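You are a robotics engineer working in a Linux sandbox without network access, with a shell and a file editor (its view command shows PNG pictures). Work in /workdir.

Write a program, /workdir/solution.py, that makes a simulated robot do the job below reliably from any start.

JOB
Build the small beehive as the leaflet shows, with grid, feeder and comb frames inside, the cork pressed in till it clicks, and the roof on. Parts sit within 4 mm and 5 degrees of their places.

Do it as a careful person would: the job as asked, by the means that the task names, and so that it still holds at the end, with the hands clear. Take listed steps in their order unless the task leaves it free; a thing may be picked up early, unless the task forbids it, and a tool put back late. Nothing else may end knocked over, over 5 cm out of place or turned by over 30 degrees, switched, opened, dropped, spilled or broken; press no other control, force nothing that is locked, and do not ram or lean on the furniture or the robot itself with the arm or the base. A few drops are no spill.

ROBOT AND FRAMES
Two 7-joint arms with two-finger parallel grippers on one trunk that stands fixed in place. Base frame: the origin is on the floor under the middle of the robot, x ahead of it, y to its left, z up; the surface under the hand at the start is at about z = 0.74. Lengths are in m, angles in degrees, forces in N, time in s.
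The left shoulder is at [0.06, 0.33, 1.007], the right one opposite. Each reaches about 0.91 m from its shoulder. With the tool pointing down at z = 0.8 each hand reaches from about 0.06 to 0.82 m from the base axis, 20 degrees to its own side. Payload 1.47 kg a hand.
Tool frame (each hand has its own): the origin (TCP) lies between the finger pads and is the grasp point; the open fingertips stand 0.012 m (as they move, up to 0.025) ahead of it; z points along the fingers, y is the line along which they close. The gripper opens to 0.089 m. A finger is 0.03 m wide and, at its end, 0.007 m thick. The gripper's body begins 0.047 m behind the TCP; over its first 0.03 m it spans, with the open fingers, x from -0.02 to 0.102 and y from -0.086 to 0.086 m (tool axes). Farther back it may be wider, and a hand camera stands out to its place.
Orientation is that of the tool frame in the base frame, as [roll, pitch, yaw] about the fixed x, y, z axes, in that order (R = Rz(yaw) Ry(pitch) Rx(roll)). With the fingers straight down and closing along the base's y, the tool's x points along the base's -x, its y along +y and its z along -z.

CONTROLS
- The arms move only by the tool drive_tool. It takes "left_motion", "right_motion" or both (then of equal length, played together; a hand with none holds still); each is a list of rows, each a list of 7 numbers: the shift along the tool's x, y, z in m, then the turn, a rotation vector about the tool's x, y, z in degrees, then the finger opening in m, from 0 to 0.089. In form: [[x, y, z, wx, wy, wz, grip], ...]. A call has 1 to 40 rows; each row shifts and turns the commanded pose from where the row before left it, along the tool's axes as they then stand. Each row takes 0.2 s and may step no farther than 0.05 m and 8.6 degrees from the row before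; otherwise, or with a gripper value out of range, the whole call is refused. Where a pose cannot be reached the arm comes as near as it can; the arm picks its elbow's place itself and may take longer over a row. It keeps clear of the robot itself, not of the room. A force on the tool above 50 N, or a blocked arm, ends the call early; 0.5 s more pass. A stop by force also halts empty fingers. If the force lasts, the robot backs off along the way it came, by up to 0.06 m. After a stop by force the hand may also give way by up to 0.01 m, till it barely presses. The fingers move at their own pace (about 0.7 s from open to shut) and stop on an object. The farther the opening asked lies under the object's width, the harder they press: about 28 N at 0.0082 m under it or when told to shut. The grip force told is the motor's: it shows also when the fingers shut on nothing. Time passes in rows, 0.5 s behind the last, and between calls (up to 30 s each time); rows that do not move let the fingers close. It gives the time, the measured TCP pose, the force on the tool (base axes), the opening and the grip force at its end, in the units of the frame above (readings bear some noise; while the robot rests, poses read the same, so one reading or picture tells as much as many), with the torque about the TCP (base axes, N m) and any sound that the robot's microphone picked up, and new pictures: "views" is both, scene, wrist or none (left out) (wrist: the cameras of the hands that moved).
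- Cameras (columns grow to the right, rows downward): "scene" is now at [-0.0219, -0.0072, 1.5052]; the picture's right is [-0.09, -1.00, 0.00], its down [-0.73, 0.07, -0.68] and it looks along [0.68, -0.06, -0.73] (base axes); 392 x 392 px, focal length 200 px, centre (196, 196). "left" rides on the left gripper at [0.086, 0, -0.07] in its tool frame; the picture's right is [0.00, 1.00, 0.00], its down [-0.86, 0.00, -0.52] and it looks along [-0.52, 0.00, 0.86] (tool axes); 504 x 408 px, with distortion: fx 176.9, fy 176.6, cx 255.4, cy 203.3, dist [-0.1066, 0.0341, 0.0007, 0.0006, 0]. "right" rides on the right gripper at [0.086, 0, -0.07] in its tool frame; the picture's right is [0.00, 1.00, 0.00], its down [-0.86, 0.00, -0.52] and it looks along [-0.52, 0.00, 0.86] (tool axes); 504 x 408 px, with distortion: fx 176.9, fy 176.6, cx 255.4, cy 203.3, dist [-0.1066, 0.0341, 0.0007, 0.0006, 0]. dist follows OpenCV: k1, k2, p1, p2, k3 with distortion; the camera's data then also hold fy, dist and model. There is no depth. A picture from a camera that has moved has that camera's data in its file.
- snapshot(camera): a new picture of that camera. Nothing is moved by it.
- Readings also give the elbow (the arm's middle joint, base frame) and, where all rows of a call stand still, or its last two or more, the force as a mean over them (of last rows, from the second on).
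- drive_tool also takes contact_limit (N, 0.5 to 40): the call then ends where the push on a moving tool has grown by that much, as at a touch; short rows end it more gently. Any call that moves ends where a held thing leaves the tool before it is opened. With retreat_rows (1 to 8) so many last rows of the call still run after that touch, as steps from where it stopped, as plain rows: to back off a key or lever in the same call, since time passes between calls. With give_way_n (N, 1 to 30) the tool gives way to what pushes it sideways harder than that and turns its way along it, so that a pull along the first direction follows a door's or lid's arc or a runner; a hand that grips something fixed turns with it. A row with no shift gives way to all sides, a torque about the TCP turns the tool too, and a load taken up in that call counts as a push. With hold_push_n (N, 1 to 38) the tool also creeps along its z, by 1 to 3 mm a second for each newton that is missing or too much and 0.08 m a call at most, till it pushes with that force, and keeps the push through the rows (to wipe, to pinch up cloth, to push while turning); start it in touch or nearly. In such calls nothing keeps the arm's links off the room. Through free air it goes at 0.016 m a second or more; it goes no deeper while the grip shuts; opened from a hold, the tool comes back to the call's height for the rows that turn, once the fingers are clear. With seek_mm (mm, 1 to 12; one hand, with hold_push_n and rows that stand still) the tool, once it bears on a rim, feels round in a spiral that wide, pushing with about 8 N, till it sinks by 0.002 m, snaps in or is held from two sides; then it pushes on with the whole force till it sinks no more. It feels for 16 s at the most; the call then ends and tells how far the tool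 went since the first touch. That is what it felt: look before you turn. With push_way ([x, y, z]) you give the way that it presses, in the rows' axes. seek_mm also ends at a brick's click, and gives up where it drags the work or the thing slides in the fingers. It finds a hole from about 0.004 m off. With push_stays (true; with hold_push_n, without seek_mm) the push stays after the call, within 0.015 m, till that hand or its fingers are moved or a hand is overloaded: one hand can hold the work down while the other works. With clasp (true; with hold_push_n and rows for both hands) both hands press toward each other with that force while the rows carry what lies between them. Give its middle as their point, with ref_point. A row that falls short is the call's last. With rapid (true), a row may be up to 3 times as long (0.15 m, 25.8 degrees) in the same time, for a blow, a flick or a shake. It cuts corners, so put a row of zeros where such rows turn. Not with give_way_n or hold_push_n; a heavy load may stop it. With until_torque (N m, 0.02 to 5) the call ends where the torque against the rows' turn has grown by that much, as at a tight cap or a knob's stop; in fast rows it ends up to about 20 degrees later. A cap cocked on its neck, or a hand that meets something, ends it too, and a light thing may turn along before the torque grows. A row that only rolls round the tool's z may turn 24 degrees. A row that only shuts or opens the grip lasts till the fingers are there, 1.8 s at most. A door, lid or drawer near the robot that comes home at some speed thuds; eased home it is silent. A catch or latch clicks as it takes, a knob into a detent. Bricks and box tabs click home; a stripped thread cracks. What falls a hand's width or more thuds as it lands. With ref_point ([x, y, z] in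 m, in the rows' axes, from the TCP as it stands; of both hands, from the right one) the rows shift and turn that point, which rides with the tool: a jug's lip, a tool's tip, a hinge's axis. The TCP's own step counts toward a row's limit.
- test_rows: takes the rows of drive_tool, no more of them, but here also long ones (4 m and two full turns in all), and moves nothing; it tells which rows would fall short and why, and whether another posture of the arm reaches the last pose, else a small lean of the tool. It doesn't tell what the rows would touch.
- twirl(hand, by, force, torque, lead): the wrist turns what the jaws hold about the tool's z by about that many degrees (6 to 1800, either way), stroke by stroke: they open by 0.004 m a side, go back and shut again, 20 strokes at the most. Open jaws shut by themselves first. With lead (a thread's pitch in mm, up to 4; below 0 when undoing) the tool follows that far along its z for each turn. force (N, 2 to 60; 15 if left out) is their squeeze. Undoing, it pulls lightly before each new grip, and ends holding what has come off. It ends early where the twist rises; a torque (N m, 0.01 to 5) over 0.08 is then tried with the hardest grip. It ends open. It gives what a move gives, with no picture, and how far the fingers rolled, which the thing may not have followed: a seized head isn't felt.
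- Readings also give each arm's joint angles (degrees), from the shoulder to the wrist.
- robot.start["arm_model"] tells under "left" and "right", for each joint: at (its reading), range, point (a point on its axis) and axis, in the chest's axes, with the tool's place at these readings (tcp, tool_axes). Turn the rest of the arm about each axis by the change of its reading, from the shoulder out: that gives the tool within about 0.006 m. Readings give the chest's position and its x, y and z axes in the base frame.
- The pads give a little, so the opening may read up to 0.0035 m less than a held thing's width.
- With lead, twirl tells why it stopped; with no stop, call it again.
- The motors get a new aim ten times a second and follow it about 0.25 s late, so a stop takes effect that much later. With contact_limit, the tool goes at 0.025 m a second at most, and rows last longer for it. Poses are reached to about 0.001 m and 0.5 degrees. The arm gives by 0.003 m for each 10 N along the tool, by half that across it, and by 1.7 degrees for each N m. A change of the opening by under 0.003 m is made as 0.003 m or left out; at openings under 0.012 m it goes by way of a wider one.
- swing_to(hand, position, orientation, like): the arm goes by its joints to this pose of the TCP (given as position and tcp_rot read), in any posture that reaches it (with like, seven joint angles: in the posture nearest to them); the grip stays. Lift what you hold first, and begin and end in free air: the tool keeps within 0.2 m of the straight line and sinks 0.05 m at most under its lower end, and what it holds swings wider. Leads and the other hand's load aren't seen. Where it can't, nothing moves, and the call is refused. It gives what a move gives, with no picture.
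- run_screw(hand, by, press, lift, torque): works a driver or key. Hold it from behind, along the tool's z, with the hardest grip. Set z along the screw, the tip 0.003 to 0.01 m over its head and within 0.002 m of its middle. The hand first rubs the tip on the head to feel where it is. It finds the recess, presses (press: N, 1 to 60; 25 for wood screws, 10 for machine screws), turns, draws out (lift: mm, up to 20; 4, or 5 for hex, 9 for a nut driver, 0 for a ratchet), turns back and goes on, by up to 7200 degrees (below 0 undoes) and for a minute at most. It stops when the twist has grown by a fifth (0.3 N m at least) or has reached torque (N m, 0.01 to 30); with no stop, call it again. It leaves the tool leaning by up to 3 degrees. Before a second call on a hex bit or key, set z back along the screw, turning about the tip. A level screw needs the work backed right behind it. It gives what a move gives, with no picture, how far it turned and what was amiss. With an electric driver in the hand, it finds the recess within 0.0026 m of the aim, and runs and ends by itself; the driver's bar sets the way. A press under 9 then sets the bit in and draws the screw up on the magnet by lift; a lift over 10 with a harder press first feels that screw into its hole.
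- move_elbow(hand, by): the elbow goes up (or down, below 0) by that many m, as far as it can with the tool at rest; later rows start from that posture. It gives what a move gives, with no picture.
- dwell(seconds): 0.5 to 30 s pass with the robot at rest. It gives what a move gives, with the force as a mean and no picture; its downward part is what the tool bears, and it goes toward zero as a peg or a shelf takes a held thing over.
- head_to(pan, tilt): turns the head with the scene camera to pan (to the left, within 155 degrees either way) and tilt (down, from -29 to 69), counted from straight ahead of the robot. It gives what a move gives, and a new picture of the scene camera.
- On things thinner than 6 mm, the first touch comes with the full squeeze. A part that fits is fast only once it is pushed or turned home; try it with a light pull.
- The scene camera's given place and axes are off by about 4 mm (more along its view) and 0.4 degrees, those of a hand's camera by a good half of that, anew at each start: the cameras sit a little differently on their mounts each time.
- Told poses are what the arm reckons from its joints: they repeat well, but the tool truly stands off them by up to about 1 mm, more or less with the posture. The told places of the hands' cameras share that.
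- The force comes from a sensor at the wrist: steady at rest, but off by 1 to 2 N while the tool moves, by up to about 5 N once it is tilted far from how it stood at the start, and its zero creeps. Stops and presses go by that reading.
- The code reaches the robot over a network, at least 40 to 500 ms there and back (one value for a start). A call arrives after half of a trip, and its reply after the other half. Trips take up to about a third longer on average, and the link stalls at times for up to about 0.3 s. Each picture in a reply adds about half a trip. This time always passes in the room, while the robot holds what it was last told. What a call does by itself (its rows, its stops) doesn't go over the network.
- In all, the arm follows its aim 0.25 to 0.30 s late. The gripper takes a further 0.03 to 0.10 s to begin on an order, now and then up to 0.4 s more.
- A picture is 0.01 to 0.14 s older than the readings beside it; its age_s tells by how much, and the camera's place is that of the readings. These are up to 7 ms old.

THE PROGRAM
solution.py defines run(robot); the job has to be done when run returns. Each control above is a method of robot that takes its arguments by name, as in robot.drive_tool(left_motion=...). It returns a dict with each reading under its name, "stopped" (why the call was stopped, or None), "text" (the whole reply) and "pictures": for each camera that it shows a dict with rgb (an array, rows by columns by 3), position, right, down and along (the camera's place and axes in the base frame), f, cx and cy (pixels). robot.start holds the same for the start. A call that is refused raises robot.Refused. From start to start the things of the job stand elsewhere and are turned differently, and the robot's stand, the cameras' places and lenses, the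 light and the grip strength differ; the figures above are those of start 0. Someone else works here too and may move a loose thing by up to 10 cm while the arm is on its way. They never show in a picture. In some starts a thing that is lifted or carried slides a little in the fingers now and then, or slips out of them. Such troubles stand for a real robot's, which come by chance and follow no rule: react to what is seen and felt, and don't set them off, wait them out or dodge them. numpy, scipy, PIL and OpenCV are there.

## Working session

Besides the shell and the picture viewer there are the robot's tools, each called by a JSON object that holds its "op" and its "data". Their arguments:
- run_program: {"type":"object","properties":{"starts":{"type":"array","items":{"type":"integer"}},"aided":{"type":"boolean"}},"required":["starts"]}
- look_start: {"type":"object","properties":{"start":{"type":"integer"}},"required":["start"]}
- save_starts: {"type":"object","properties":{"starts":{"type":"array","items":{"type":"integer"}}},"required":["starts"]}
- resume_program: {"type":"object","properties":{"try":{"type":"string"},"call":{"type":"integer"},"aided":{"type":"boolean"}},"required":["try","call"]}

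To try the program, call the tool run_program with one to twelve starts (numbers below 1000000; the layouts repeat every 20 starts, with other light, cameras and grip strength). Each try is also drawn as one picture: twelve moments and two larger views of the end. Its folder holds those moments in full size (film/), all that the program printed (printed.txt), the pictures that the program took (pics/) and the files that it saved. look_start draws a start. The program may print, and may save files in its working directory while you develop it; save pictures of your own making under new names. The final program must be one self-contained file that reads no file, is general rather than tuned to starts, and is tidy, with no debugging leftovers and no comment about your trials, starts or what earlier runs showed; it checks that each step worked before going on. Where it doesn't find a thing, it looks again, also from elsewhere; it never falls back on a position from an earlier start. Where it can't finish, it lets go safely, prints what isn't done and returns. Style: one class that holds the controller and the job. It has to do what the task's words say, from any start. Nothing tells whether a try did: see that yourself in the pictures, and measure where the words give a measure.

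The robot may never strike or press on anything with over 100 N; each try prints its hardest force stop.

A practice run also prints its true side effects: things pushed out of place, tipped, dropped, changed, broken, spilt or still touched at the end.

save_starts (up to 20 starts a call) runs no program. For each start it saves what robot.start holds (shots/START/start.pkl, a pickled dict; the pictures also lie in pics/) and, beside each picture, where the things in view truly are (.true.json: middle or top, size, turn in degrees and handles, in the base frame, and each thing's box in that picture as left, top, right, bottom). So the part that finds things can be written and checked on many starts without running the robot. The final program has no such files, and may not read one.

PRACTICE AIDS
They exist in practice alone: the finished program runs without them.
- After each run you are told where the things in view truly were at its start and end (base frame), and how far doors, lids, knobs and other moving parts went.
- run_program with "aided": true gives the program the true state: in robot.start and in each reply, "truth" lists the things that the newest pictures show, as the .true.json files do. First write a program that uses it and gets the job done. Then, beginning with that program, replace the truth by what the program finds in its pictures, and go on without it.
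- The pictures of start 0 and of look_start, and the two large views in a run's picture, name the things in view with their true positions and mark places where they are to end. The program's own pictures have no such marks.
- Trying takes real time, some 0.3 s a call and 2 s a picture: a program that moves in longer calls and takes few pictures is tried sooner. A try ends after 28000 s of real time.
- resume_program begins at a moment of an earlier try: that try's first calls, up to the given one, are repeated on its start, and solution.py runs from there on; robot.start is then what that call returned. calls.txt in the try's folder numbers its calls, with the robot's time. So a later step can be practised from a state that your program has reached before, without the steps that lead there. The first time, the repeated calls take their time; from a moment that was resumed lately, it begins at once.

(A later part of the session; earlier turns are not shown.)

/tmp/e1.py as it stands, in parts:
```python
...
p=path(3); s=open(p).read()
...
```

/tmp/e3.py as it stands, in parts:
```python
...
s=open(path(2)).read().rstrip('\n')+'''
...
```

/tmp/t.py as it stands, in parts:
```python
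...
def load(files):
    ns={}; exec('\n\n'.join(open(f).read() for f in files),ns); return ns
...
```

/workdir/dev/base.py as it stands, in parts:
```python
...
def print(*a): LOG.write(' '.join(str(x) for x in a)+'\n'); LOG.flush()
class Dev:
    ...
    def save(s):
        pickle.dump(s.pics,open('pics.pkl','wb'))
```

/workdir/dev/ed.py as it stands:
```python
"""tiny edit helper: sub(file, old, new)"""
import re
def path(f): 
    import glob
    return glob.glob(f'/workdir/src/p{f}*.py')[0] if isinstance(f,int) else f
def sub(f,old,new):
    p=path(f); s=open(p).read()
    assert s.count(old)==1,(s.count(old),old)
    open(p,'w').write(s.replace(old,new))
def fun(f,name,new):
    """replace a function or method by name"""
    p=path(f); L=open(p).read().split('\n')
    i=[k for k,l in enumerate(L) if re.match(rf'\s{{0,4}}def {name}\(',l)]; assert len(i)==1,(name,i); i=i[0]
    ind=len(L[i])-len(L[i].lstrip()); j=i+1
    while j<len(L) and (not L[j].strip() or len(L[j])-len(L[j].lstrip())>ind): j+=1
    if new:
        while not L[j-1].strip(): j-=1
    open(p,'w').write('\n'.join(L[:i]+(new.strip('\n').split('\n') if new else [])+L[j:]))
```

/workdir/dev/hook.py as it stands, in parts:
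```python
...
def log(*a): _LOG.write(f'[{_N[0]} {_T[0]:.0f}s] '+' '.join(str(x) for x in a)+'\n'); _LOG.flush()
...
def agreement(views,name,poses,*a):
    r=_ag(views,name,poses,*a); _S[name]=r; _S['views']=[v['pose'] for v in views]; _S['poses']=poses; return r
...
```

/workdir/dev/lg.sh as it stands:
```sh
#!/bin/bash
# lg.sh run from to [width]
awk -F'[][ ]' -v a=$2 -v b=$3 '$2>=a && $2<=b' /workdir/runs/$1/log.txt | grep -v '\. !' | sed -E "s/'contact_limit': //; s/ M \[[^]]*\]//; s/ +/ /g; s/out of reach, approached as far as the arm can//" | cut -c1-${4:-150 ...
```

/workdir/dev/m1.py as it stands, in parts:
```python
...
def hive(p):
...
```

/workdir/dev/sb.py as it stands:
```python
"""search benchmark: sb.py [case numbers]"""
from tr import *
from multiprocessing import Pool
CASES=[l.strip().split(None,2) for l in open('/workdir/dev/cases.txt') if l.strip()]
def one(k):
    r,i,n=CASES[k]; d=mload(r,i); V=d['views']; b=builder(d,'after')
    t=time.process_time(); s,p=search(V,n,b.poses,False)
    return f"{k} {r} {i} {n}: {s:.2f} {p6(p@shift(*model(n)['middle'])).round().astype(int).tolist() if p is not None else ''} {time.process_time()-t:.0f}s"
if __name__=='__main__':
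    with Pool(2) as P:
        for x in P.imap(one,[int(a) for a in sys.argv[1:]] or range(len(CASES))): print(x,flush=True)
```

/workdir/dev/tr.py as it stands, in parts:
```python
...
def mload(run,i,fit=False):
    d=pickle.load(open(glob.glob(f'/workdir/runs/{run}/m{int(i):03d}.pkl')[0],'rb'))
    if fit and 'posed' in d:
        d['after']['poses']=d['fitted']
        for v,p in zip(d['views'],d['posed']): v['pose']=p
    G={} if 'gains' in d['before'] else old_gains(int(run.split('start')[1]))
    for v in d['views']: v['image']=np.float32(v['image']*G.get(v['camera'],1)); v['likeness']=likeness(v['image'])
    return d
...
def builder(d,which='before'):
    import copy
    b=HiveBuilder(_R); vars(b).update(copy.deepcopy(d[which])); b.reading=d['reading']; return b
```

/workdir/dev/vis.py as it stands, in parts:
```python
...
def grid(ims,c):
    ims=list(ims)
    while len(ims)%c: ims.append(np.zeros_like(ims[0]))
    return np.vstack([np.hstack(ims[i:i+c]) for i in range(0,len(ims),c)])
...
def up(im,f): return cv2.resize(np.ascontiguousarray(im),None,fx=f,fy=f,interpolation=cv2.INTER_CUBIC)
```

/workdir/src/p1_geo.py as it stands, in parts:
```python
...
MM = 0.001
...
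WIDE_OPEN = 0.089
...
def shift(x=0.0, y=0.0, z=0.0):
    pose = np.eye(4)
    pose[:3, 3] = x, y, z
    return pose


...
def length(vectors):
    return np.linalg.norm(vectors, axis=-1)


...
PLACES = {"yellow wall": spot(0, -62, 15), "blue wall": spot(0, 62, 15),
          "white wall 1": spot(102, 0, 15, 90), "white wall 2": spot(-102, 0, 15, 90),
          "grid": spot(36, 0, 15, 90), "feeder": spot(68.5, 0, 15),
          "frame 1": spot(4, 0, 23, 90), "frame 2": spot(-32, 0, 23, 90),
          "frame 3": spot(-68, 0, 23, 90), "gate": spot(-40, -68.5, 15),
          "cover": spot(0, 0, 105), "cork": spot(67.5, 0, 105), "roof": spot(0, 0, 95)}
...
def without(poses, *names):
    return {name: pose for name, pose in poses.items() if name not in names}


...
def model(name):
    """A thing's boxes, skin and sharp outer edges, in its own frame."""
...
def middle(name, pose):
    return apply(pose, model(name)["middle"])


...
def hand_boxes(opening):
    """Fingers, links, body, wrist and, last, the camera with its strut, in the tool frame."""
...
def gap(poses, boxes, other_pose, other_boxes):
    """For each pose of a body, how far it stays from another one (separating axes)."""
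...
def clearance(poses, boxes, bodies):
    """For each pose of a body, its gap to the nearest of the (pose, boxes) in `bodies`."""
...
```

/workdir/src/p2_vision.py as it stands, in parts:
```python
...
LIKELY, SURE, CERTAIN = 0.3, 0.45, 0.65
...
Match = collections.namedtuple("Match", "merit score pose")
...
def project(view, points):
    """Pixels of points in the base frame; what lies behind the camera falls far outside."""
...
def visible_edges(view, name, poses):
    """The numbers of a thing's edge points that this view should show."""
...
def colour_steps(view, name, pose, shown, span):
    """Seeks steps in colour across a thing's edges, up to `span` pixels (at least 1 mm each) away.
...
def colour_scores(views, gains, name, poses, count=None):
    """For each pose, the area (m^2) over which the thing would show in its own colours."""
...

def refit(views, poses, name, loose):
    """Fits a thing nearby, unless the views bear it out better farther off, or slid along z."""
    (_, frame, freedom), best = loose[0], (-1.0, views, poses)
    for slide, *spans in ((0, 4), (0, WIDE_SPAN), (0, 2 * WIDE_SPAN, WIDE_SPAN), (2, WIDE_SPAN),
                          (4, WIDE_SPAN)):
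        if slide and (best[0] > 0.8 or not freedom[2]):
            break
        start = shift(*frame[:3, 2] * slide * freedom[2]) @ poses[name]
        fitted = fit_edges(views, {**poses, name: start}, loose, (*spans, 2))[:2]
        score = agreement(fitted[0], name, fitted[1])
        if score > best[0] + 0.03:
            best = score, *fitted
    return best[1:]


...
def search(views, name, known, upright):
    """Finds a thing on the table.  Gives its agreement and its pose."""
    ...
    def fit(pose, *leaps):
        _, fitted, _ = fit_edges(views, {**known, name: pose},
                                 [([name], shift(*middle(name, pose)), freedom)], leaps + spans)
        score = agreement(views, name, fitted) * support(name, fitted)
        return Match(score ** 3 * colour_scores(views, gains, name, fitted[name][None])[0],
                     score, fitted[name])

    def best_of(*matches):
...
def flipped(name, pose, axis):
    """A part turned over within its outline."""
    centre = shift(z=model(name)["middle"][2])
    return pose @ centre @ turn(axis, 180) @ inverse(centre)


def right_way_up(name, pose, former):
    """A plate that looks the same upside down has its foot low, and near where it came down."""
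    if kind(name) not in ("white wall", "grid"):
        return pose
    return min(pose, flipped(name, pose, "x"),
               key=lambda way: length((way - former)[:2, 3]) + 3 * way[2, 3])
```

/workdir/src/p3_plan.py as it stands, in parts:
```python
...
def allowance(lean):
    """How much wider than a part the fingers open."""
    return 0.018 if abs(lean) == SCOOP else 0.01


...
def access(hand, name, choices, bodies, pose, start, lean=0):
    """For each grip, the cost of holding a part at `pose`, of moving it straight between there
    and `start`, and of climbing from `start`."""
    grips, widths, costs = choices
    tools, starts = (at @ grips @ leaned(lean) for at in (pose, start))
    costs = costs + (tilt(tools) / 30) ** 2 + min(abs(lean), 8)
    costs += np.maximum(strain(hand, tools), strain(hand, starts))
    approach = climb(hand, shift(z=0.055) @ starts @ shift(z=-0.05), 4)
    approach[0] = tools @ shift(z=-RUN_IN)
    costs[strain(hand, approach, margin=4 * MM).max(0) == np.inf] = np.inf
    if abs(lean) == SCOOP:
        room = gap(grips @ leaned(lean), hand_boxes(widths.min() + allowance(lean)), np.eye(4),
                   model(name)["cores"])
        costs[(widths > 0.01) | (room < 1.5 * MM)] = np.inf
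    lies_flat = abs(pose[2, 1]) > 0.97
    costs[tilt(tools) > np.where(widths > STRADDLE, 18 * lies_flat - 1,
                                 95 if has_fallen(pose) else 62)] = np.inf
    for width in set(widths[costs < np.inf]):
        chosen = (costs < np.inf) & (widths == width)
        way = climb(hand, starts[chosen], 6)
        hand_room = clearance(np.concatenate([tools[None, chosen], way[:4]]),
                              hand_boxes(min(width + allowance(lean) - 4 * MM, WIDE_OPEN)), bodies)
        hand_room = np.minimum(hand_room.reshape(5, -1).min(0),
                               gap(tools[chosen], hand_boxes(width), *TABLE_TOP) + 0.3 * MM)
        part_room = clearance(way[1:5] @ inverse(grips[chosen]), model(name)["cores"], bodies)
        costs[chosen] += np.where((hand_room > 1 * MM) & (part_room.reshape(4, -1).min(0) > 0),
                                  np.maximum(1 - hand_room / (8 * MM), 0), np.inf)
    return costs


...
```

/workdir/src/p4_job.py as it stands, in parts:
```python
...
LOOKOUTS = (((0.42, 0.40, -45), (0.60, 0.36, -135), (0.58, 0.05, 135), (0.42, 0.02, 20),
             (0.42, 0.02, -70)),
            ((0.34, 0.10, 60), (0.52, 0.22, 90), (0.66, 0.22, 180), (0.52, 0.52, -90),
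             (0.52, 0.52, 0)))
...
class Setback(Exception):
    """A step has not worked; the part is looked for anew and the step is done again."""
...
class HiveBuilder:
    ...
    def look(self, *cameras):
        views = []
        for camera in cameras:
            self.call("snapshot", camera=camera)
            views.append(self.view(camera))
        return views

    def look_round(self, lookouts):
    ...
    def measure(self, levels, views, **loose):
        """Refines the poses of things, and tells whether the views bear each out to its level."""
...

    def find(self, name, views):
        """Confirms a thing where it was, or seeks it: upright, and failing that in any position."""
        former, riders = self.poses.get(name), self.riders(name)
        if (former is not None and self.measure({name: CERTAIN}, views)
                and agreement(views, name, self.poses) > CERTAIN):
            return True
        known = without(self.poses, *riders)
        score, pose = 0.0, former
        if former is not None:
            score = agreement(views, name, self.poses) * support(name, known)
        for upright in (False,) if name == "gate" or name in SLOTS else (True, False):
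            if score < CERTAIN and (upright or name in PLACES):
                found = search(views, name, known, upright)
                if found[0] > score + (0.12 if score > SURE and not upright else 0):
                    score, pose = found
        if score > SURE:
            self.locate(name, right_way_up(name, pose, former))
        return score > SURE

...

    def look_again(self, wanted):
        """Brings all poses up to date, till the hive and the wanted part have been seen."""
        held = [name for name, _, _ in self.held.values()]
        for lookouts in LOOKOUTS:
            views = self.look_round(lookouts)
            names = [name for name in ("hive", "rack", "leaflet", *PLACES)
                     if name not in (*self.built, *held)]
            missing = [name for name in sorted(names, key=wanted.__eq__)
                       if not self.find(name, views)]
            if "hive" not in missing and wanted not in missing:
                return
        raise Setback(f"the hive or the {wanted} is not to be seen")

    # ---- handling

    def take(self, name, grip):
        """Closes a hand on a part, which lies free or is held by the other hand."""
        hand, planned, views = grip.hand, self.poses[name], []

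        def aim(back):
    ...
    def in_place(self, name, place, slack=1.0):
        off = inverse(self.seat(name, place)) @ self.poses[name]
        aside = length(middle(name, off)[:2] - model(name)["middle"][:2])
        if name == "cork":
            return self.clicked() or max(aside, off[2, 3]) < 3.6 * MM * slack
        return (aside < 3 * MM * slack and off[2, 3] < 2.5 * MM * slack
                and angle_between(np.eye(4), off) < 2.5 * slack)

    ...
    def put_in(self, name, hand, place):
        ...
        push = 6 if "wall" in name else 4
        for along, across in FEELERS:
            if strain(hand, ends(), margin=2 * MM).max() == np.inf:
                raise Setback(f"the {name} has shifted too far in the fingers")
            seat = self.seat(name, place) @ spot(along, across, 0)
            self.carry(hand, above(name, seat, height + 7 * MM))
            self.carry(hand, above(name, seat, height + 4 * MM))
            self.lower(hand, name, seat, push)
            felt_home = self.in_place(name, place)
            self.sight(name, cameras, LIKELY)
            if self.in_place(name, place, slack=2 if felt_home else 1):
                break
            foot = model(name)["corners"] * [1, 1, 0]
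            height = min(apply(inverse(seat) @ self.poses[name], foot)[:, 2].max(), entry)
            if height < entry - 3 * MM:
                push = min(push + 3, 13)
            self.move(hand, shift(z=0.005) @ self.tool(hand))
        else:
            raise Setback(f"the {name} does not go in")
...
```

```bash
cd /workdir/dev; export OMP_NUM_THREADS=1 OPENBLAS_NUM_THREADS=1 PYTHONPATH=.:$PYTHONPATH; python3 - <<'E'
from ed import *
sub(2,'''        return Match(score ** 3 * colour_scores(views, gains, name, fitted[name][None])[0],
                     score, fitted[name])
''','''        merit = score ** 3 * colour_scores(views, gains, name, fitted[name][None])[0]
        if name == "blue wall":
            # Its bare face must not win over the one with the thin rails just for being plain.
            merit *= sum(len(visible_edges(view, name, fitted)) for view in views)
        return Match(merit, score, fitted[name])
''')
sub(4,'''    def find(self, name, views):
''','''    def find(self, name, views, missing=()):
''')
sub(4,"known = without(self.poses, *riders)","known = without(self.poses, *riders, *missing)")
fun(4,'look_again','''
    def look_again(self, wanted):
        """Brings all poses up to date, till the hive and the wanted part have been seen.  A part
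        that is not seen keeps its pose, unless the wanted one now lies there."""
        held = [name for name, _, _ in self.held.values()]
        names = [name for name in ("hive", "rack", "leaflet", *PLACES)
                 if name not in (*self.built, *held)]
        for lookouts in LOOKOUTS:
            views, missing = self.look_round(lookouts), []
            for name in sorted(names, key=wanted.__eq__):
                if not self.find(name, views, missing):
                    missing.append(name)
            if "hive" not in missing and wanted not in missing:
                for name in set(missing) & set(PLACES) & set(self.poses):
                    if overlap(name, wanted, self.poses) > 5 * MM:
                        del self.poses[name]
                return
        raise Setback(f"the hive or the {wanted} is not to be seen")
''')
sub(2,'''def refit(views''','''def overlap(name, other, poses):
    return -gap(poses[name], model(name)["cores"], poses[other], model(other)["cores"])[0]


def refit(views''')
sub(2,'''    return min(pose, flipped(name, pose, "x"),
               key=lambda way: length((way - former)[:2, 3]) + 3 * way[2, 3])''','''    former = pose if former is None else former
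    return min(pose, flipped(name, pose, "x"),
               key=lambda way: length((way - former)[:2, 3]) + 3 * way[2, 3])''')
sub(3,'''        hand_room = clearance(np.concatenate([tools[None, chosen], way[:4]]),
                              hand_boxes(min(width + allowance(lean) - 4 * MM, WIDE_OPEN)), bodies)
        hand_room = np.minimum(hand_room.reshape(5, -1).min(0),''','''        hand_room = clearance([tools[chosen], tools[chosen] @ shift(z=-0.05), *way[:4]],
                              hand_boxes(min(width + allowance(lean) - 4 * MM, WIDE_OPEN)), bodies)
        hand_room = np.minimum(hand_room.reshape(6, -1).min(0),''')
E
cat t4.py; grep -E "SETBACK|FORCED|STEP" ../runs/035_start16/log.txt | cut -c1-120
```

```text
from tr import *
GATES={4:([799.7,185.1,755.2],[-85.2,-89.3,-115.4]),9:([691.8,347.4,754.2],[-79.3,-84.6,-109.1]),11:([729.6,61.5,752.7],[103.5,-12.2,-92.5]),19:([640.4,221.4,744.5],[66.5,-3,-9.7])}
def world(s):
    th=sum([json.load(open(f'/workdir/shots/{s}/pics/000_{c}.true.json'))['things'] for c in('scene','right','left')],[])
    T=truth_poses(th); T['rack']=T['grid']@inverse(spot(-74,-66,15)); T['rack'][2,3]=TABLE
    T.update({k:T['rack']@spot(*v,15) for k,v in SLOTS.items()})
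    if 'leaflet' not in T: T['leaflet']=shift(*T['hive'][:3,3])@shift(0.2)@turn('z',-90)@shift(0,-.018-.076)@turn('x',-30)
    if s in GATES: T['gate']=nudge([*np.array(GATES[s][0])*MM,*np.radians(GATES[s][1])])@shift(*-model('gate')['middle'])
    return T
if __name__=='__main__':
  for s in map(int,sys.argv[1:]):
    T=world(s); t0=time.time(); line=f'{s}: '; left=list(PLACES)
    for slot,place in PLACES.items():
        c=[n for n in left if kind(n)==kind(slot) and n in T]
        if not c: continue
        pl={n:plan_move(n,T,place) for n in c}; n=min(pl,key=lambda n:pl[n].cost); p=pl[n]; left.remove(n)
        line+=f'{n[:2]}{n[-1]} {p.cost:.1f} '+'>'.join(f'{g.hand[0]}{tilt(at@g.pose):.0f}'+(f'w{g.width*1000:.0f}' if n=='gate' else '')+('L' if g.lean else '') for g,at in zip(p.grips,(T[n],T['hive']@p.place)))+'|'
        T[n]=T['hive']@p.place
    print(line,round(time.time()-t0),flush=True)
[33 70s] STEP yellow wall cpu 62
[64 164s] STEP blue wall cpu 66
[97 233s] STEP white wall 1 cpu 72
[130 299s] STEP white wall 2 cpu 78
[162 360s] STEP grid cpu 83
[195 425s] STEP feeder cpu 88
[226 484s] STEP frame 1 cpu 93
[308 610s] SETBACK the frame 3 does not go in
[382 760s] STEP frame 2 cpu 165
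[416 831s] STEP frame 3 cpu 172
[448 894s] STEP gate cpu 178
[480 962s] FORCED DROP gate 0.49 (605.0 144.1 900.3 16.8 -6.5 47.6)
[482 965s] SETBACK the gate was dropped on purpose
[557 1138s] STEP cover cpu 221
[586 1192s] STEP cork cpu 226
[623 1293s] STEP roof cpu 261
```

```bash
cd /workdir; dev/lg.sh 035_start16 226 382 190 | grep -v "find m" | grep -E " m[0-9]+ |lower|seated|plan|SETB|INPL" | head -60
```

```text
[226 484s] INPLACE feeder True (0.3 -0.2 -0.5 -0.1 0.0 -0.1) truth [1.8 0.6 0.1] yaw 0 tilt 0
[226 484s] plan frame 1 0.7 right w16 lean0 (-0.0 0.0 79.0 0.0 180.0 0.0)
[226 484s] plan frame 2 0.7 right w16 lean0 (-0.0 0.0 79.0 0.0 180.0 0.0)
[226 484s] plan frame 3 0.6 left w16 lean0 (-0.0 0.0 79.0 0.0 180.0 0.0)
[232 499s] m32 l | frame 3 1.00 (-0.1 0.2 0.0 0.0 0.0 0.2) 
[235 503s] m33 l | frame 3 0.99 (0.8 -0.1 0.0 0.0 0.0 -0.0) 
[239 512s] plan frame 3 0.6 left w16 lean0 (-0.0 0.0 79.0 0.0 180.0 0.0)
[248 528s] m34 lr | frame 3 0.90 (-1.0 -0.0 1.0 0.0 -0.4 -0.0) | hive 0.93 (1.2 0.6 -0.0 0.0 0.0 -0.1) 
[251 540s] lower frame 3 from (0.1 -0.0 85.9 -0.2 0.0 0.1) to (-0.5 0.8 0.5 0.3 -0.1 -0.3) F [-0.4, -0.3, 0.7]
[253 540s] m35 lr | frame 3 0.52 (-0.6 -0.0 7.9 0.0 -0.8 -0.0) | hive 0.93 (-1.1 0.0 -0.0 0.0 0.0 -0.0) 
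[253 540s] seated frame 3 False (-1.3 -0.6 8.4 0.3 -0.9 -0.2) truth [-0.5 1.2 0. ] yaw -1 tilt 0
[257 547s] lower frame 3 from (0.2 -0.8 14.0 -0.0 0.1 0.3) to (-0.4 0.6 8.2 0.1 -0.3 -0.2) F [-0.4, 0.2, 0.8]
[259 547s] m36 lr | frame 3 0.50 (-0.1 0.0 0.2 0.0 -0.0 0.0) | hive 0.95 (-0.3 0.1 -0.0 0.0 0.0 -0.0) 
[259 547s] seated frame 3 False (-0.7 0.3 8.4 0.1 -0.3 -0.2) truth [1.1 2.7 0. ] yaw -1 tilt 0
[263 554s] lower frame 3 from (-0.2 -0.7 12.1 -0.1 0.2 -0.2) to (-0.3 -0.1 8.5 0.1 -0.3 0.0) F [0.2, 0.7, 0.1]
[265 554s] m37 lr | frame 3 0.48 (0.3 0.0 -0.2 0.0 -0.3 -0.0) | hive 0.93 (-0.3 -0.2 -0.0 0.0 0.0 -0.0) 
[265 554s] seated frame 3 False (0.0 0.5 8.3 0.1 -0.6 0.1) truth [1.4 1.8 0. ] yaw 0 tilt 0
[269 562s] lower frame 3 from (-0.2 -0.6 12.5 -0.1 -0.1 -0.2) to (-0.5 -0.5 8.1 -0.1 -0.2 -0.2) F [-0.2, 0.4, 0.8]
[271 562s] m38 lr | frame 3 0.50 (0.6 0.0 0.2 0.0 -0.3 0.0) | hive 0.93 (0.2 0.1 -0.0 0.0 0.0 -0.0) 
[271 562s] seated frame 3 False (-0.0 -0.7 8.3 -0.1 -0.5 -0.4) truth [1.7 0.8 0. ] yaw -1 tilt 0
[275 569s] lower frame 3 from (-0.6 -0.2 14.1 0.3 -0.2 0.2) to (-0.9 -0.5 8.2 -0.1 0.0 0.1) F [0.0, 0.5, 1.5]
[277 569s] m39 lr | frame 3 0.46 (0.7 -0.0 0.3 0.0 -0.6 0.0) | hive 0.94 (-0.1 0.2 -0.0 0.0 0.0 -0.0) 
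[277 569s] seated frame 3 False (0.9 0.0 8.5 -0.1 -0.6 -0.3) truth [2.7 1.1 0. ] yaw -1 tilt 0
[281 576s] lower frame 3 from (-0.0 -0.8 12.3 -0.3 -0.1 0.1) to (-0.3 0.0 8.3 0.2 0.0 0.2) F [0.1, 1.6, 1.0]
[283 576s] m40 lr | frame 3 0.44 (0.9 -0.0 -0.0 0.0 -0.4 0.0) | hive 0.93 (-0.0 -0.0 -0.0 0.0 0.0 -0.0) 
[283 576s] seated frame 3 False (-0.4 0.7 8.3 0.2 -0.4 -0.1) truth [1.4 1.8 0. ] yaw 0 tilt 0
[287 584s] lower frame 3 from (-1.0 -1.3 15.4 -0.1 0.3 -0.1) to (-0.1 -0.3 8.4 0.1 -0.3 0.2) F [-0.3, 1.6, 0.5]
[289 584s] m41 lr | frame 3 0.49 (0.3 0.0 -0.1 -0.0 -0.5 -0.0) | hive 0.93 (-1.3 0.2 -0.0 0.0 0.0 -0.1) 
[289 584s] seated frame 3 False (1.4 0.7 8.3 0.1 -0.8 -0.1) truth [2.4 2.1 0. ] yaw 0 tilt 0
[293 591s] lower frame 3 from (-1.3 0.4 14.2 0.2 0.3 -0.2) to (-1.0 -0.0 8.0 -0.2 0.2 0.2) F [-0.1, 0.3, 1.1]
[295 591s] m42 lr | frame 3 0.52 (1.3 -0.0 0.2 0.0 -0.6 -0.0) | hive 0.93 (-0.0 0.0 -0.0 0.0 0.0 -0.0) 
[295 591s] seated frame 3 False (-0.4 -0.8 8.3 -0.2 -0.4 -0.1) truth [0.8 0.6 0. ] yaw 0 tilt 0
[299 599s] lower frame 3 from (0.4 -1.8 13.9 -0.2 -0.1 0.2) to (-1.9 -1.1 8.2 0.3 0.1 0.0) F [-0.1, 1.4, 0.3]
[301 599s] m43 lr | frame 3 0.50 (2.6 0.0 0.4 -0.0 -1.0 0.0) | hive 0.92 (-0.4 0.1 -0.0 0.0 0.0 -0.1) 
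[301 599s] seated frame 3 False (-0.2 0.8 8.6 0.3 -0.9 -0.1) truth [-1.7 1.9 0. ] yaw 0 tilt 0
[305 607s] lower frame 3 from (-0.4 0.9 13.3 0.0 -0.0 0.1) to (-1.0 -0.1 8.4 -0.0 -0.0 -0.4) F [0.0, 0.2, 1.9]
[307 607s] m44 lr | frame 3 0.49 (0.3 0.0 -0.0 -0.0 -0.2 -0.0) | hive 0.94 (0.1 0.1 -0.0 0.0 0.0 0.0) 
[307 607s] seated frame 3 False (0.4 -0.8 8.4 -0.0 -0.3 -0.6) truth [0.8 0.6 0. ] yaw 0 tilt 0
[308 610s] SETBACK the frame 3 does not go in
[327 647s] plan frame 3 0.6 left w16 lean0 (1.1 0.0 68.9 0.0 -174.8 -0.0)
[335 690s] m46 lr | frame 3 0.84 (-0.8 -0.0 -8.2 -0.0 0.3 0.0) | hive 0.92 (0.4 -0.0 -0.0 0.0 0.0 0.0) 
[338 702s] lower frame 3 from (0.4 -1.1 85.7 -0.1 -0.3 -0.2) to (-0.6 1.5 0.2 0.3 -0.1 -0.2) F [-0.2, 0.2, 1.0]
[340 702s] m47 lr | frame 3 0.50 (0.6 -0.0 8.3 0.0 -0.4 0.0) | hive 0.93 (-1.7 -0.0 -0.0 0.0 0.0 -0.0) 
[340 702s] seated frame 3 False (0.2 0.1 8.5 0.3 -0.5 -0.1) truth [-0.5 1.3 0. ] yaw 0 tilt 0
[344 709s] lower frame 3 from (0.1 -0.5 11.9 -0.4 -0.1 0.0) to (-0.4 0.2 8.5 0.1 -0.2 0.1) F [-0.2, 0.7, 0.9]
[346 709s] m48 lr | frame 3 0.51 (0.7 -0.0 -0.3 0.0 -0.4 0.0) | hive 0.93 (-0.2 0.1 -0.0 0.0 0.0 -0.0) 
[346 709s] seated frame 3 False (0.5 0.5 8.3 0.1 -0.6 -0.0) truth [0.2 2.5 0. ] yaw 0 tilt 0
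[350 716s] lower frame 3 from (0.7 -1.2 12.3 -0.0 0.1 0.2) to (-1.0 -1.1 8.3 0.0 -0.2 0.1) F [0.5, 2.8, 2.0]
[352 716s] m49 lr | frame 3 0.49 (0.2 0.0 -0.0 0.0 -0.1 0.0) | hive 0.93 (0.0 -0.1 -0.0 0.0 0.0 -0.0) 
[352 716s] seated frame 3 False (-0.4 0.4 8.2 -0.0 -0.3 -0.1) truth [-0.8 2.2 0. ] yaw 0 tilt 0
[356 725s] lower frame 3 from (-1.1 -0.4 12.5 -0.1 -0.0 0.0) to (-0.8 -0.2 7.8 -0.1 0.1 0.0) F [-0.3, 0.0, 1.0]
[358 725s] m50 lr | frame 3 0.50 (0.4 0.0 0.7 0.0 -0.3 0.0) | hive 0.94 (-0.1 0.0 -0.0 0.0 0.0 -0.0) 
[358 725s] seated frame 3 False (-0.1 -0.5 8.4 -0.1 -0.2 -0.2) truth [0.5 1.6 0. ] yaw 0 tilt 0
[362 732s] lower frame 3 from (0.1 -0.7 13.1 -0.3 0.2 0.2) to (-0.9 0.2 8.8 0.3 -0.1 0.2) F [0.7, 1.2, 0.6]
[364 732s] m51 lr | frame 3 0.41 (0.5 -0.0 -0.4 -0.0 -0.5 -0.0) | hive 0.93 (0.1 -0.1 -0.0 0.0 0.0 0.0) 
[364 732s] seated frame 3 False (1.1 1.0 8.4 0.3 -0.6 -0.0) truth [0.2 2.5 0. ] yaw 0 tilt 0
[368 739s] lower frame 3 from (-0.2 1.9 17.4 0.3 0.6 -0.5) to (-0.3 0.1 17.4 -0.1 -0.2 0.1) F [-1.2, 0.3, 0.5]
[370 739s] m52 lr | frame 3 0.68 (-0.8 -0.0 -8.7 -0.0 0.3 -0.0) | hive 0.93 (0.6 -0.5 -0.0 0.0 0.0 -0.1) 
[370 739s] seated frame 3 False (-1.4 1.5 8.7 -0.1 0.1 -0.1) truth [-2. 2.9 9. ] yaw 0 tilt 0
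[374 748s] lower frame 3 from (0.8 -0.2 12.7 -0.1 -0.0 -0.1) to (-1.8 -1.0 -0.6 -0.0 0.1 0.1) F [-0.5, 1.2, 1.9]
```

```bash
cd /workdir/dev; export OMP_NUM_THREADS=1 OPENBLAS_NUM_THREADS=1 PYTHONPATH=.:$PYTHONPATH; cat > v6.py <<'E'
"""v6.py run i name half: matched edges before/after the fit"""
from tr import *
run,i,n,h=sys.argv[1:5]; h=int(h); f=max(1,330//(2*h)); d=mload(run,i,True); V=d['views']; ims=[]
for P in ({**d['fitted'],n:d['before']['poses'][n]},d['fitted']):
    print(agreement(V,n,P),[round(agreement([v],n,P),2) for v in V])
    for v in V:
        e=visible_edges(v,n,P)
        pts,_,mi,w=colour_steps(v,n,P[n],e,1); ok=((np.abs(mi)<1.1)&(w>.03)).any(1); print(ok.sum(),len(ok))
        im=vis.up(np.clip(v['image'],0,255).astype(np.uint8),f)
        for a,o in zip(project(v,pts),ok):
            x,y=np.round((a+.5)*f-.5).astype(int); im[y:y+2,x:x+2]=(0,255,0) if o else (255,0,0)
        u=project(v,middle(n,d['fitted'][n])[None])[0]
        ims.append(cv2.getRectSubPix(im,(2*h*f,2*h*f),tuple(((u*f).round()+.5).tolist()))[::-1,::-1])
vis.save('a',vis.grid(ims,4))
E
python3 v6.py 035_start16 35 "frame 3" 80
```

```text
0.5662251655629139 [np.float64(0.84), np.float64(0.48)]
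59 70
112 232
0.5241379310344828 [np.float64(0.66), np.float64(0.49)]
42 64
110 226
```

View /workdir/view/a.png

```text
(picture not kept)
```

```bash
cd /workdir/dev; export OMP_NUM_THREADS=1 OPENBLAS_NUM_THREADS=1 PYTHONPATH=.:$PYTHONPATH; cat > v7.py <<'E'
"""seated measurements: estimated against true height"""
import re,glob,sys,pickle
rows=[]
for f in sorted(glob.glob('/workdir/runs/0[23]*/log.txt')):
    if int(f.split('/')[-2][:3])<22: continue
    L=open(f).read().split('\n')
    for a,b in zip(L,L[1:]):
        m=re.search(r' m(\d+) \w+ \| ([a-z 123]+) (\d\.\d\d) \(([^)]*)\)',a); s=re.search(r'(seated) .* (True|False) \(([^)]*)\) truth \[([^]]*)\]',b)
        if m and s: rows.append((f.split('/')[-2],int(m[1]),m[2],float(m[3]),float(m[4].split()[2]),float(s[3].split()[2]),float(s[4].split()[2])))
pickle.dump(rows,open('/tmp/seated.pkl','wb'))
print(len(rows))
for r in rows:
    if (abs(r[4])>3 or abs(r[5]-r[6])>3) and not (r[0]=='035_start16' and abs(r[4])<3): print(r)
E
python3 v7.py
```

```text
503
('022_start14', 17, 'white wall 1', 0.94, -4.5, -4.4, 0.0)
('022_start6', 33, 'feeder', 0.3, -11.6, -11.0, 0.1)
('023_start16', 45, 'frame 3', 0.53, 7.9, 8.0, 0.0)
('023_start16', 46, 'frame 3', 0.58, 0.4, 8.8, 0.0)
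('023_start16', 47, 'frame 3', 0.81, -7.6, 1.2, 0.0)
('023_start18', 33, 'feeder', 0.3, -27.8, -27.4, 0.1)
('023_start18', 75, 'roof', 0.75, 3.2, 2.8, 0.5)
('024_start11', 32, 'white wall 2', 0.9, -4.0, -3.7, 0.0)
('033_start0', 61, 'frame 1', 0.95, -4.9, 0.0, 0.0)
('033_start2', 73, 'frame 3', 0.83, -7.0, 0.5, -0.0)
('033_start4', 18, 'white wall 1', 1.0, -3.3, -3.2, 0.0)
('033_start5', 44, 'frame 2', 0.68, -6.7, 2.2, 2.0)
('035_start12', 149, 'frame 3', 0.73, -9.5, -1.3, 8.0)
('035_start12', 150, 'frame 3', 0.79, 1.3, 2.5, 11.0)
('035_start12', 151, 'frame 3', 0.67, -0.7, 0.7, 10.0)
('035_start12', 169, 'frame 1', 0.7, -2.2, 3.8, 7.0)
('035_start12', 175, 'frame 1', 0.83, 4.2, 6.7, 6.0)
('035_start12', 201, 'frame 1', 0.69, -0.4, 7.2, 11.0)
('035_start16', 35, 'frame 3', 0.52, 7.9, 8.4, 0.0)
('035_start16', 47, 'frame 3', 0.5, 8.3, 8.5, 0.0)
('035_start16', 52, 'frame 3', 0.68, -8.7, 8.7, 9.0)
```

```bash
cd /workdir/dev; export OMP_NUM_THREADS=1 OPENBLAS_NUM_THREADS=1 PYTHONPATH=.:$PYTHONPATH; cat > v8.py <<'E'
"""replay of seated measurements: v8.py [all]"""
import tr
from tr import *
from multiprocessing import Pool
R=pickle.load(open('/tmp/seated.pkl','rb')); ALL=len(sys.argv)>1
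R=[r for r in R if r[0]!='035_start12' and (ALL or abs(r[4])>3 or (abs(r[5]-r[6])>3 and r[1] in(36,46,48)))]
ag=tr.agreement; T=[]
def spy(v,n,p,*a):
    s=ag(v,n,p,*a); T.append((n,s,p[n][2,3])); return s
tr.agreement=spy
def one(r):
    d=mload(r[0],r[1]); b=builder(d); n=r[2]; z0=b.poses[n][2,3]; T.clear()
    ok=b.measure({'hive':SURE,n:LIKELY},d['views']); want=r[6]-(r[5]-r[4]); got=(T[-1][2]-z0)*1000
    return abs(got-want),f'{r[:3]} {ok} want {want:.1f} got {got:.1f} '+' '.join(f'[{s:.2f} {(z-z0)*1000:.1f}]' for m,s,z in T if m==n)
if __name__=='__main__':
    E=[]
    with Pool(2) as P:
        for e,x in P.imap(one,R):
            E.append(e)
            if e>2.5 or not ALL: print(x,flush=True)
    print(len(E),np.mean(E),np.percentile(E,[50,90,99]))
E
time python3 v8.py
```

```text
('022_start14', 17, 'white wall 1') True want -0.1 got -4.3 [0.70 0.4] [0.96 -4.4] [0.96 -4.4] [0.98 -4.3]
('022_start6', 33, 'feeder') True want -0.5 got -11.7 [0.71 0.2] [0.72 0.1] [0.72 0.2] [0.75 -11.4] [0.00 -20.7] [0.30 -11.7]
('023_start16', 45, 'frame 3') True want -0.1 got 7.9 [0.43 -0.9] [0.56 8.1] [0.56 8.4] [0.52 -13.5] [0.52 -14.0] [0.53 7.9]
('023_start16', 46, 'frame 3') True want -8.4 got 0.5 [0.62 0.7] [0.63 0.7] [0.62 0.6] [0.59 0.5] [0.39 -21.8] [0.58 0.5]
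('023_start16', 47, 'frame 3') True want -8.8 got -7.6 [0.54 -0.2] [0.57 0.2] [0.58 -0.1] [0.56 -0.2] [0.72 -8.7] [0.82 -7.6]
('023_start18', 33, 'feeder') True want -0.3 got -27.9 [0.61 -0.3] [0.61 -0.3] [0.61 -0.3] [0.71 -0.4] [0.90 -27.5] [0.30 -27.9]
('023_start18', 75, 'roof') True want 0.9 got 3.0 [0.69 0.3] [0.70 0.2] [0.69 0.2] [0.70 0.4] [0.73 3.8] [0.75 3.0]
('024_start11', 32, 'white wall 2') True want -0.3 got -4.0 [0.66 0.7] [0.90 -4.1] [0.90 -4.3] [0.90 -4.0]
('033_start0', 61, 'frame 1') True want -4.9 got -4.9 [0.57 -1.2] [0.95 -5.0] [0.95 -5.0] [0.95 -4.9]
('033_start2', 73, 'frame 3') True want -7.5 got -6.9 [0.38 2.1] [0.83 -6.8] [0.82 -6.9] [0.83 -6.9]
('033_start4', 18, 'white wall 1') True want -0.1 got -3.3 [1.00 -2.3] [0.74 2.8] [1.00 -2.7] [1.00 -3.3]
('033_start5', 44, 'frame 2') True want -6.9 got -6.7 [0.49 -2.0] [0.68 -6.8] [0.68 -6.8] [0.68 -6.8] [0.68 -6.8] [0.68 -6.7]
('035_start16', 35, 'frame 3') True want -0.5 got 7.9 [0.47 -1.1] [0.55 7.8] [0.47 -1.0] [0.46 -1.1] [0.36 -11.7] [0.52 7.9]
('035_start16', 36, 'frame 3') True want -8.2 got 0.2 [0.51 0.2] [0.48 0.1] [0.50 0.2] [0.51 -9.0] [0.35 -20.5] [0.50 0.2]
('035_start16', 47, 'frame 3') True want -0.2 got 8.3 [0.44 -0.9] [0.50 8.4] [0.50 8.4] [0.46 -1.1] [0.33 -12.2] [0.51 8.3]
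('035_start16', 48, 'frame 3') True want -8.6 got -0.3 [0.51 -0.2] [0.52 -0.2] [0.52 -0.2] [0.52 -0.2] [0.30 -21.1] [0.52 -0.3]
('035_start16', 52, 'frame 3') True want -8.4 got -8.7 [0.51 0.1] [0.51 0.0] [0.52 0.1] [0.61 -9.5] [0.55 -19.7] [0.68 -8.7]
17 6.162376456705341 [ 4.18584196  9.78920447 24.96089514]
real	0m6.953s
user	0m12.656s
sys	0m0.281s
```

```bash
cd /workdir/dev; export OMP_NUM_THREADS=1 OPENBLAS_NUM_THREADS=1 PYTHONPATH=.:$PYTHONPATH; python3 - <<'E'
from ed import *
fun(4,'sight','''
    def sight(self, name, cameras, level, felt_home=False):
        """Measures the hive and the held part.  A touch at the very height of the part's seat
        outweighs a doubtful view of it in the dark of the hive."""
        views = self.look(*cameras)
        if not any(self.measure({"hive": SURE, **levels}, views)
                   for levels in ([{name: CERTAIN}, {}] if felt_home else [{name: level}])):
            raise Setback(f"the {name} or the hive is not where it should be")
''')
sub(4,'''            felt_home = self.in_place(name, place)
            self.sight(name, cameras, LIKELY)
''','''            felt_home = self.in_place(name, place) and (seat - self.poses[name])[2, 3] < 3 * MM
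            self.sight(name, cameras, LIKELY, felt_home)
''')
E
grep -h " felt " ../runs/02[23]*/log.txt | grep True | sed -E 's/.*felt ([a-z ]+[a-z])( [0-9])? True \(([^)]*)\).*/\1|\3/' | python3 -c "
import sys,collections,numpy as np
d=collections.defaultdict(list)
for l in sys.stdin:
    n,v=l.split('|'); d[n].append(float(v.split()[2]))
for n,v in d.items(): print(n,len(v),min(v),max(v))"
(python3 t4.py 0 1 2 3 4 5 6 7 8 9 > /tmp/a.txt &  python3 t4.py 10 11 12 13 14 15 16 17 18 19 > /tmp/b.txt; wait); cat /tmp/a.txt /tmp/b.txt
```

```text
yellow wall 10 -0.6 0.5
blue wall 10 -0.2 0.6
white wall 20 -0.0 1.4
grid 9 -0.2 1.0
feeder 10 0.5 1.2
frame 30 -0.6 0.8
gate 10 -0.9 0.8
cover 10 -0.7 0.3
cork 10 1.1 3.0
roof 10 -0.9 -0.1
0: yel 1.5 r15|bll 0.4 l0|wh2 0.1 l0|wh1 0.1 r0|grd 0.1 l0|fer 0.4 l8|fr2 0.4 r0|fr1 0.6 r0|fr3 1.0 l8|gae 6.0 l5w44>r0w18|cor 0.5 r0|cok 0.4 l0|rof 0.0 r0| 33
1: yel 0.0 l0|bll 1.4 l15|wh1 0.1 r0|wh2 0.1 l0|grd 0.2 l8|fer 0.4 r8|fr2 0.5 r0|fr3 0.6 l0|fr1 0.6 r0|cor 0.3 r0|cok 0.6 r8|rof 0.0 r0| 31
2: yel 1.9 l23|bll inf |wh1 3.0 r23|wh2 1.3 l15|grd 7.5 l30>r8|fer 1.4 r0|fr2 0.9 r8|fr1 1.3 r15|fr3 1.8 l23|gae 6.3 l2w44>r15w18|cor 1.4 r8|cok 0.7 r8|rof 2.1 r15| 22
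3: yel 0.0 r0|bll 0.1 r8|wh2 0.0 r0|wh1 0.1 r0|grd 0.0 r0|fer 0.3 r8|fr3 0.4 r0|fr2 0.6 r0|fr1 0.6 r0|cor 0.3 r0|cok inf |rof inf | 29
4: yel 0.7 l8|bll inf |wh1 0.7 r15|wh2 0.0 l0|grd 0.5 l8|fer 0.4 r8|fr2 0.4 r0|fr1 0.5 l0|fr3 0.5 l0|gae 7.6 l40w3>r8w18|cor 0.2 r0|cok inf |rof 0.0 r0| 27
5: yel 0.0 r0|bll 0.1 r0|wh2 0.0 r0|wh1 0.0 r0|grd 0.0 r0|fer 0.3 r8|fr3 0.4 r0|fr2 0.5 r0|fr1 0.5 r0|cor 0.2 r0|cok 0.6 r8|rof inf | 26
6: yel 0.0 l0|bll 0.3 l8|wh1 0.0 r0|wh2 0.1 l0|grd 0.1 l0|fer 0.3 l8|fr3 0.4 l0|fr2 0.6 r0|fr1 0.6 r0|gae 5.4 l2w44>r8w18|cor 0.3 r0|cok 0.6 l0|rof 0.1 r0| 36
7: yel 0.1 r0|bll 0.1 r0|wh1 0.0 r0|wh2 0.0 r0|grd 0.0 r0|fer 0.3 r8|fr1 0.4 r0|fr2 0.5 r0|fr3 0.5 r0|gae 6.2 l10w44>r15w18|cor 0.6 r0|cok 0.7 r8|rof 0.0 r0| 34
8: yel 1.8 r15|bll 1.2 l15|wh1 0.1 r0|wh2 1.8 r15|grd 0.4 r8|fer 0.3 r8|fr2 0.4 r0|fr3 0.5 r0|fr1 0.5 r0|gae inf |cor 0.0 r0|cok 0.5 r0|rof inf | 26
9: yel 0.0 l0|bll 0.1 l0|wh2 0.1 l0|wh1 0.1 l0|grd 0.0 l0|fer 0.4 l8|fr3 0.4 l0|fr2 0.6 r0|fr1 0.6 r0|gae 6.7 l33w3>r8w18|cor 0.3 r0|cok inf |rof 3.6 r8L| 32
10: yel 0.0 l0|bll 0.7 l8|wh2 0.2 l8|wh1 0.1 l0|grd 0.1 l0|fer 0.3 l8|fr3 0.5 l0|fr2 0.6 l0|fr1 0.6 l0|gae 5.5 l5w44>r8w18|cor 0.1 l0|cok 0.4 r0|rof 0.0 r0| 36
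11: yel 7.1 l30>r15|bll 0.7 l8|wh2 0.2 l8|wh1 0.2 r8|grd 0.5 l8|fer 0.4 r8|fr2 0.5 r0|fr1 0.6 r0|fr3 0.7 r8|gae inf |cor 0.4 r0|cok 0.7 l8|rof 0.2 r0| 34
12: yel 0.7 l15|bll 2.5 l23|wh1 0.0 l0|wh2 7.5 l30>r8|grd 1.1 l15|fer 0.3 r7|fr2 0.4 r0|fr1 0.5 r0|fr3 1.1 r15|gae inf |cor 0.5 r0|cok 0.5 r0|rof 0.0 r0| 30
13: yel 0.1 l0|bll 2.4 l23|wh1 1.6 r15|wh2 0.1 l0|grd 0.8 l15|fer 0.4 r8|fr2 0.5 r0|fr3 0.7 l8|fr1 0.7 l0|cor 0.1 r0|cok inf |rof 0.0 r0| 23
14: yel 0.7 l15|bll 7.6 l23>r8|wh1 0.2 r0|wh2 0.6 l15|grd 1.0 r15|fer 0.3 r8|fr2 0.4 r0|fr1 0.6 r0|fr3 0.8 r8|gae 5.4 l2w44>r8w18|cor 0.1 r0|cok 0.4 r0|rof 0.0 r0| 29
15: yel 0.5 r0|bll 0.4 l0|wh2 0.1 l0|wh1 0.1 r0|grd 0.1 l0|fer 0.4 l8|fr3 0.4 r0|fr2 0.5 r0|fr1 0.6 r0|gae 6.0 l2w44>r8w18|cor 0.6 r0|cok 0.4 l0|rof 0.0 r0| 38
16: yel 0.5 l0|bll 0.4 l0|wh2 0.1 l0|wh1 0.1 l0|grd 0.1 l0|fer 0.3 l8|fr3 0.5 l0|fr2 0.6 r0|fr1 0.6 r0|gae 5.5 l6w44>r15w18|cor 0.6 r0|cok 0.4 l0|rof 0.0 r0| 35
17: yel 0.0 l0|bll 0.7 r15|wh1 0.1 r0|wh2 0.1 l0|grd 0.2 r8|fer 0.4 r8|fr3 0.4 r0|fr2 0.6 r0|fr1 0.6 r0|gae 5.7 l0w44>r8w18|cor 0.3 r0|cok 0.7 r0|rof 0.0 r0| 32
18: yel 0.6 r0|bll 0.5 l0|wh1 0.1 r0|wh2 0.5 r8|grd 0.1 r0|fer 0.4 r8|fr3 0.4 r0|fr2 0.6 r0|fr1 0.6 r0|gae 6.3 l9w44>r8w18|cor 0.6 r0|cok 0.4 l0|rof inf | 33
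19: yel 0.0 l0|bll 0.0 l0|wh2 0.0 l0|wh1 0.1 r0|grd 0.0 l0|fer 0.3 l8|fr3 0.4 l0|fr2 0.6 r0|fr1 0.6 r0|gae 6.2 l9w44>r8w18|cor 0.3 r0|cok 0.4 r0|rof 0.0 r0| 35
```

```bash
cd /workdir/dev; export OMP_NUM_THREADS=1 OPENBLAS_NUM_THREADS=1 PYTHONPATH=.:$PYTHONPATH; python3 sb.py 27 28 30 40; ls ../runs/035_start11/state* ../runs/035_start12/state* | head -20
```

```text
27 035_start12 9 blue wall: 0.64 [772, 122, 764, -85, 88, -58] 55s
28 035_start12 11 blue wall: 0.64 [772, 122, 763, -85, 88, -58] 54s
30 033_start10 9 blue wall: 0.82 [584, 207, 768, 88, -44, -63] 10s
40 035_start14 9 blue wall: 0.82 [660, 196, 774, 68, -65, -72] 10s
../runs/035_start11/state111.pkl
../runs/035_start11/state127.pkl
../runs/035_start11/state187.pkl
../runs/035_start11/state243.pkl
../runs/035_start11/state299.pkl
../runs/035_start11/state32.pkl
../runs/035_start11/state355.pkl
../runs/035_start11/state411.pkl
../runs/035_start11/state78.pkl
../runs/035_start12/state1070.pkl
../runs/035_start12/state1094.pkl
../runs/035_start12/state114.pkl
../runs/035_start12/state1202.pkl
../runs/035_start12/state1289.pkl
../runs/035_start12/state1385.pkl
../runs/035_start12/state1497.pkl
../runs/035_start12/state1522.pkl
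../runs/035_start12/state157.pkl
../runs/035_start12/state1630.pkl
../runs/035_start12/state196.pkl
```

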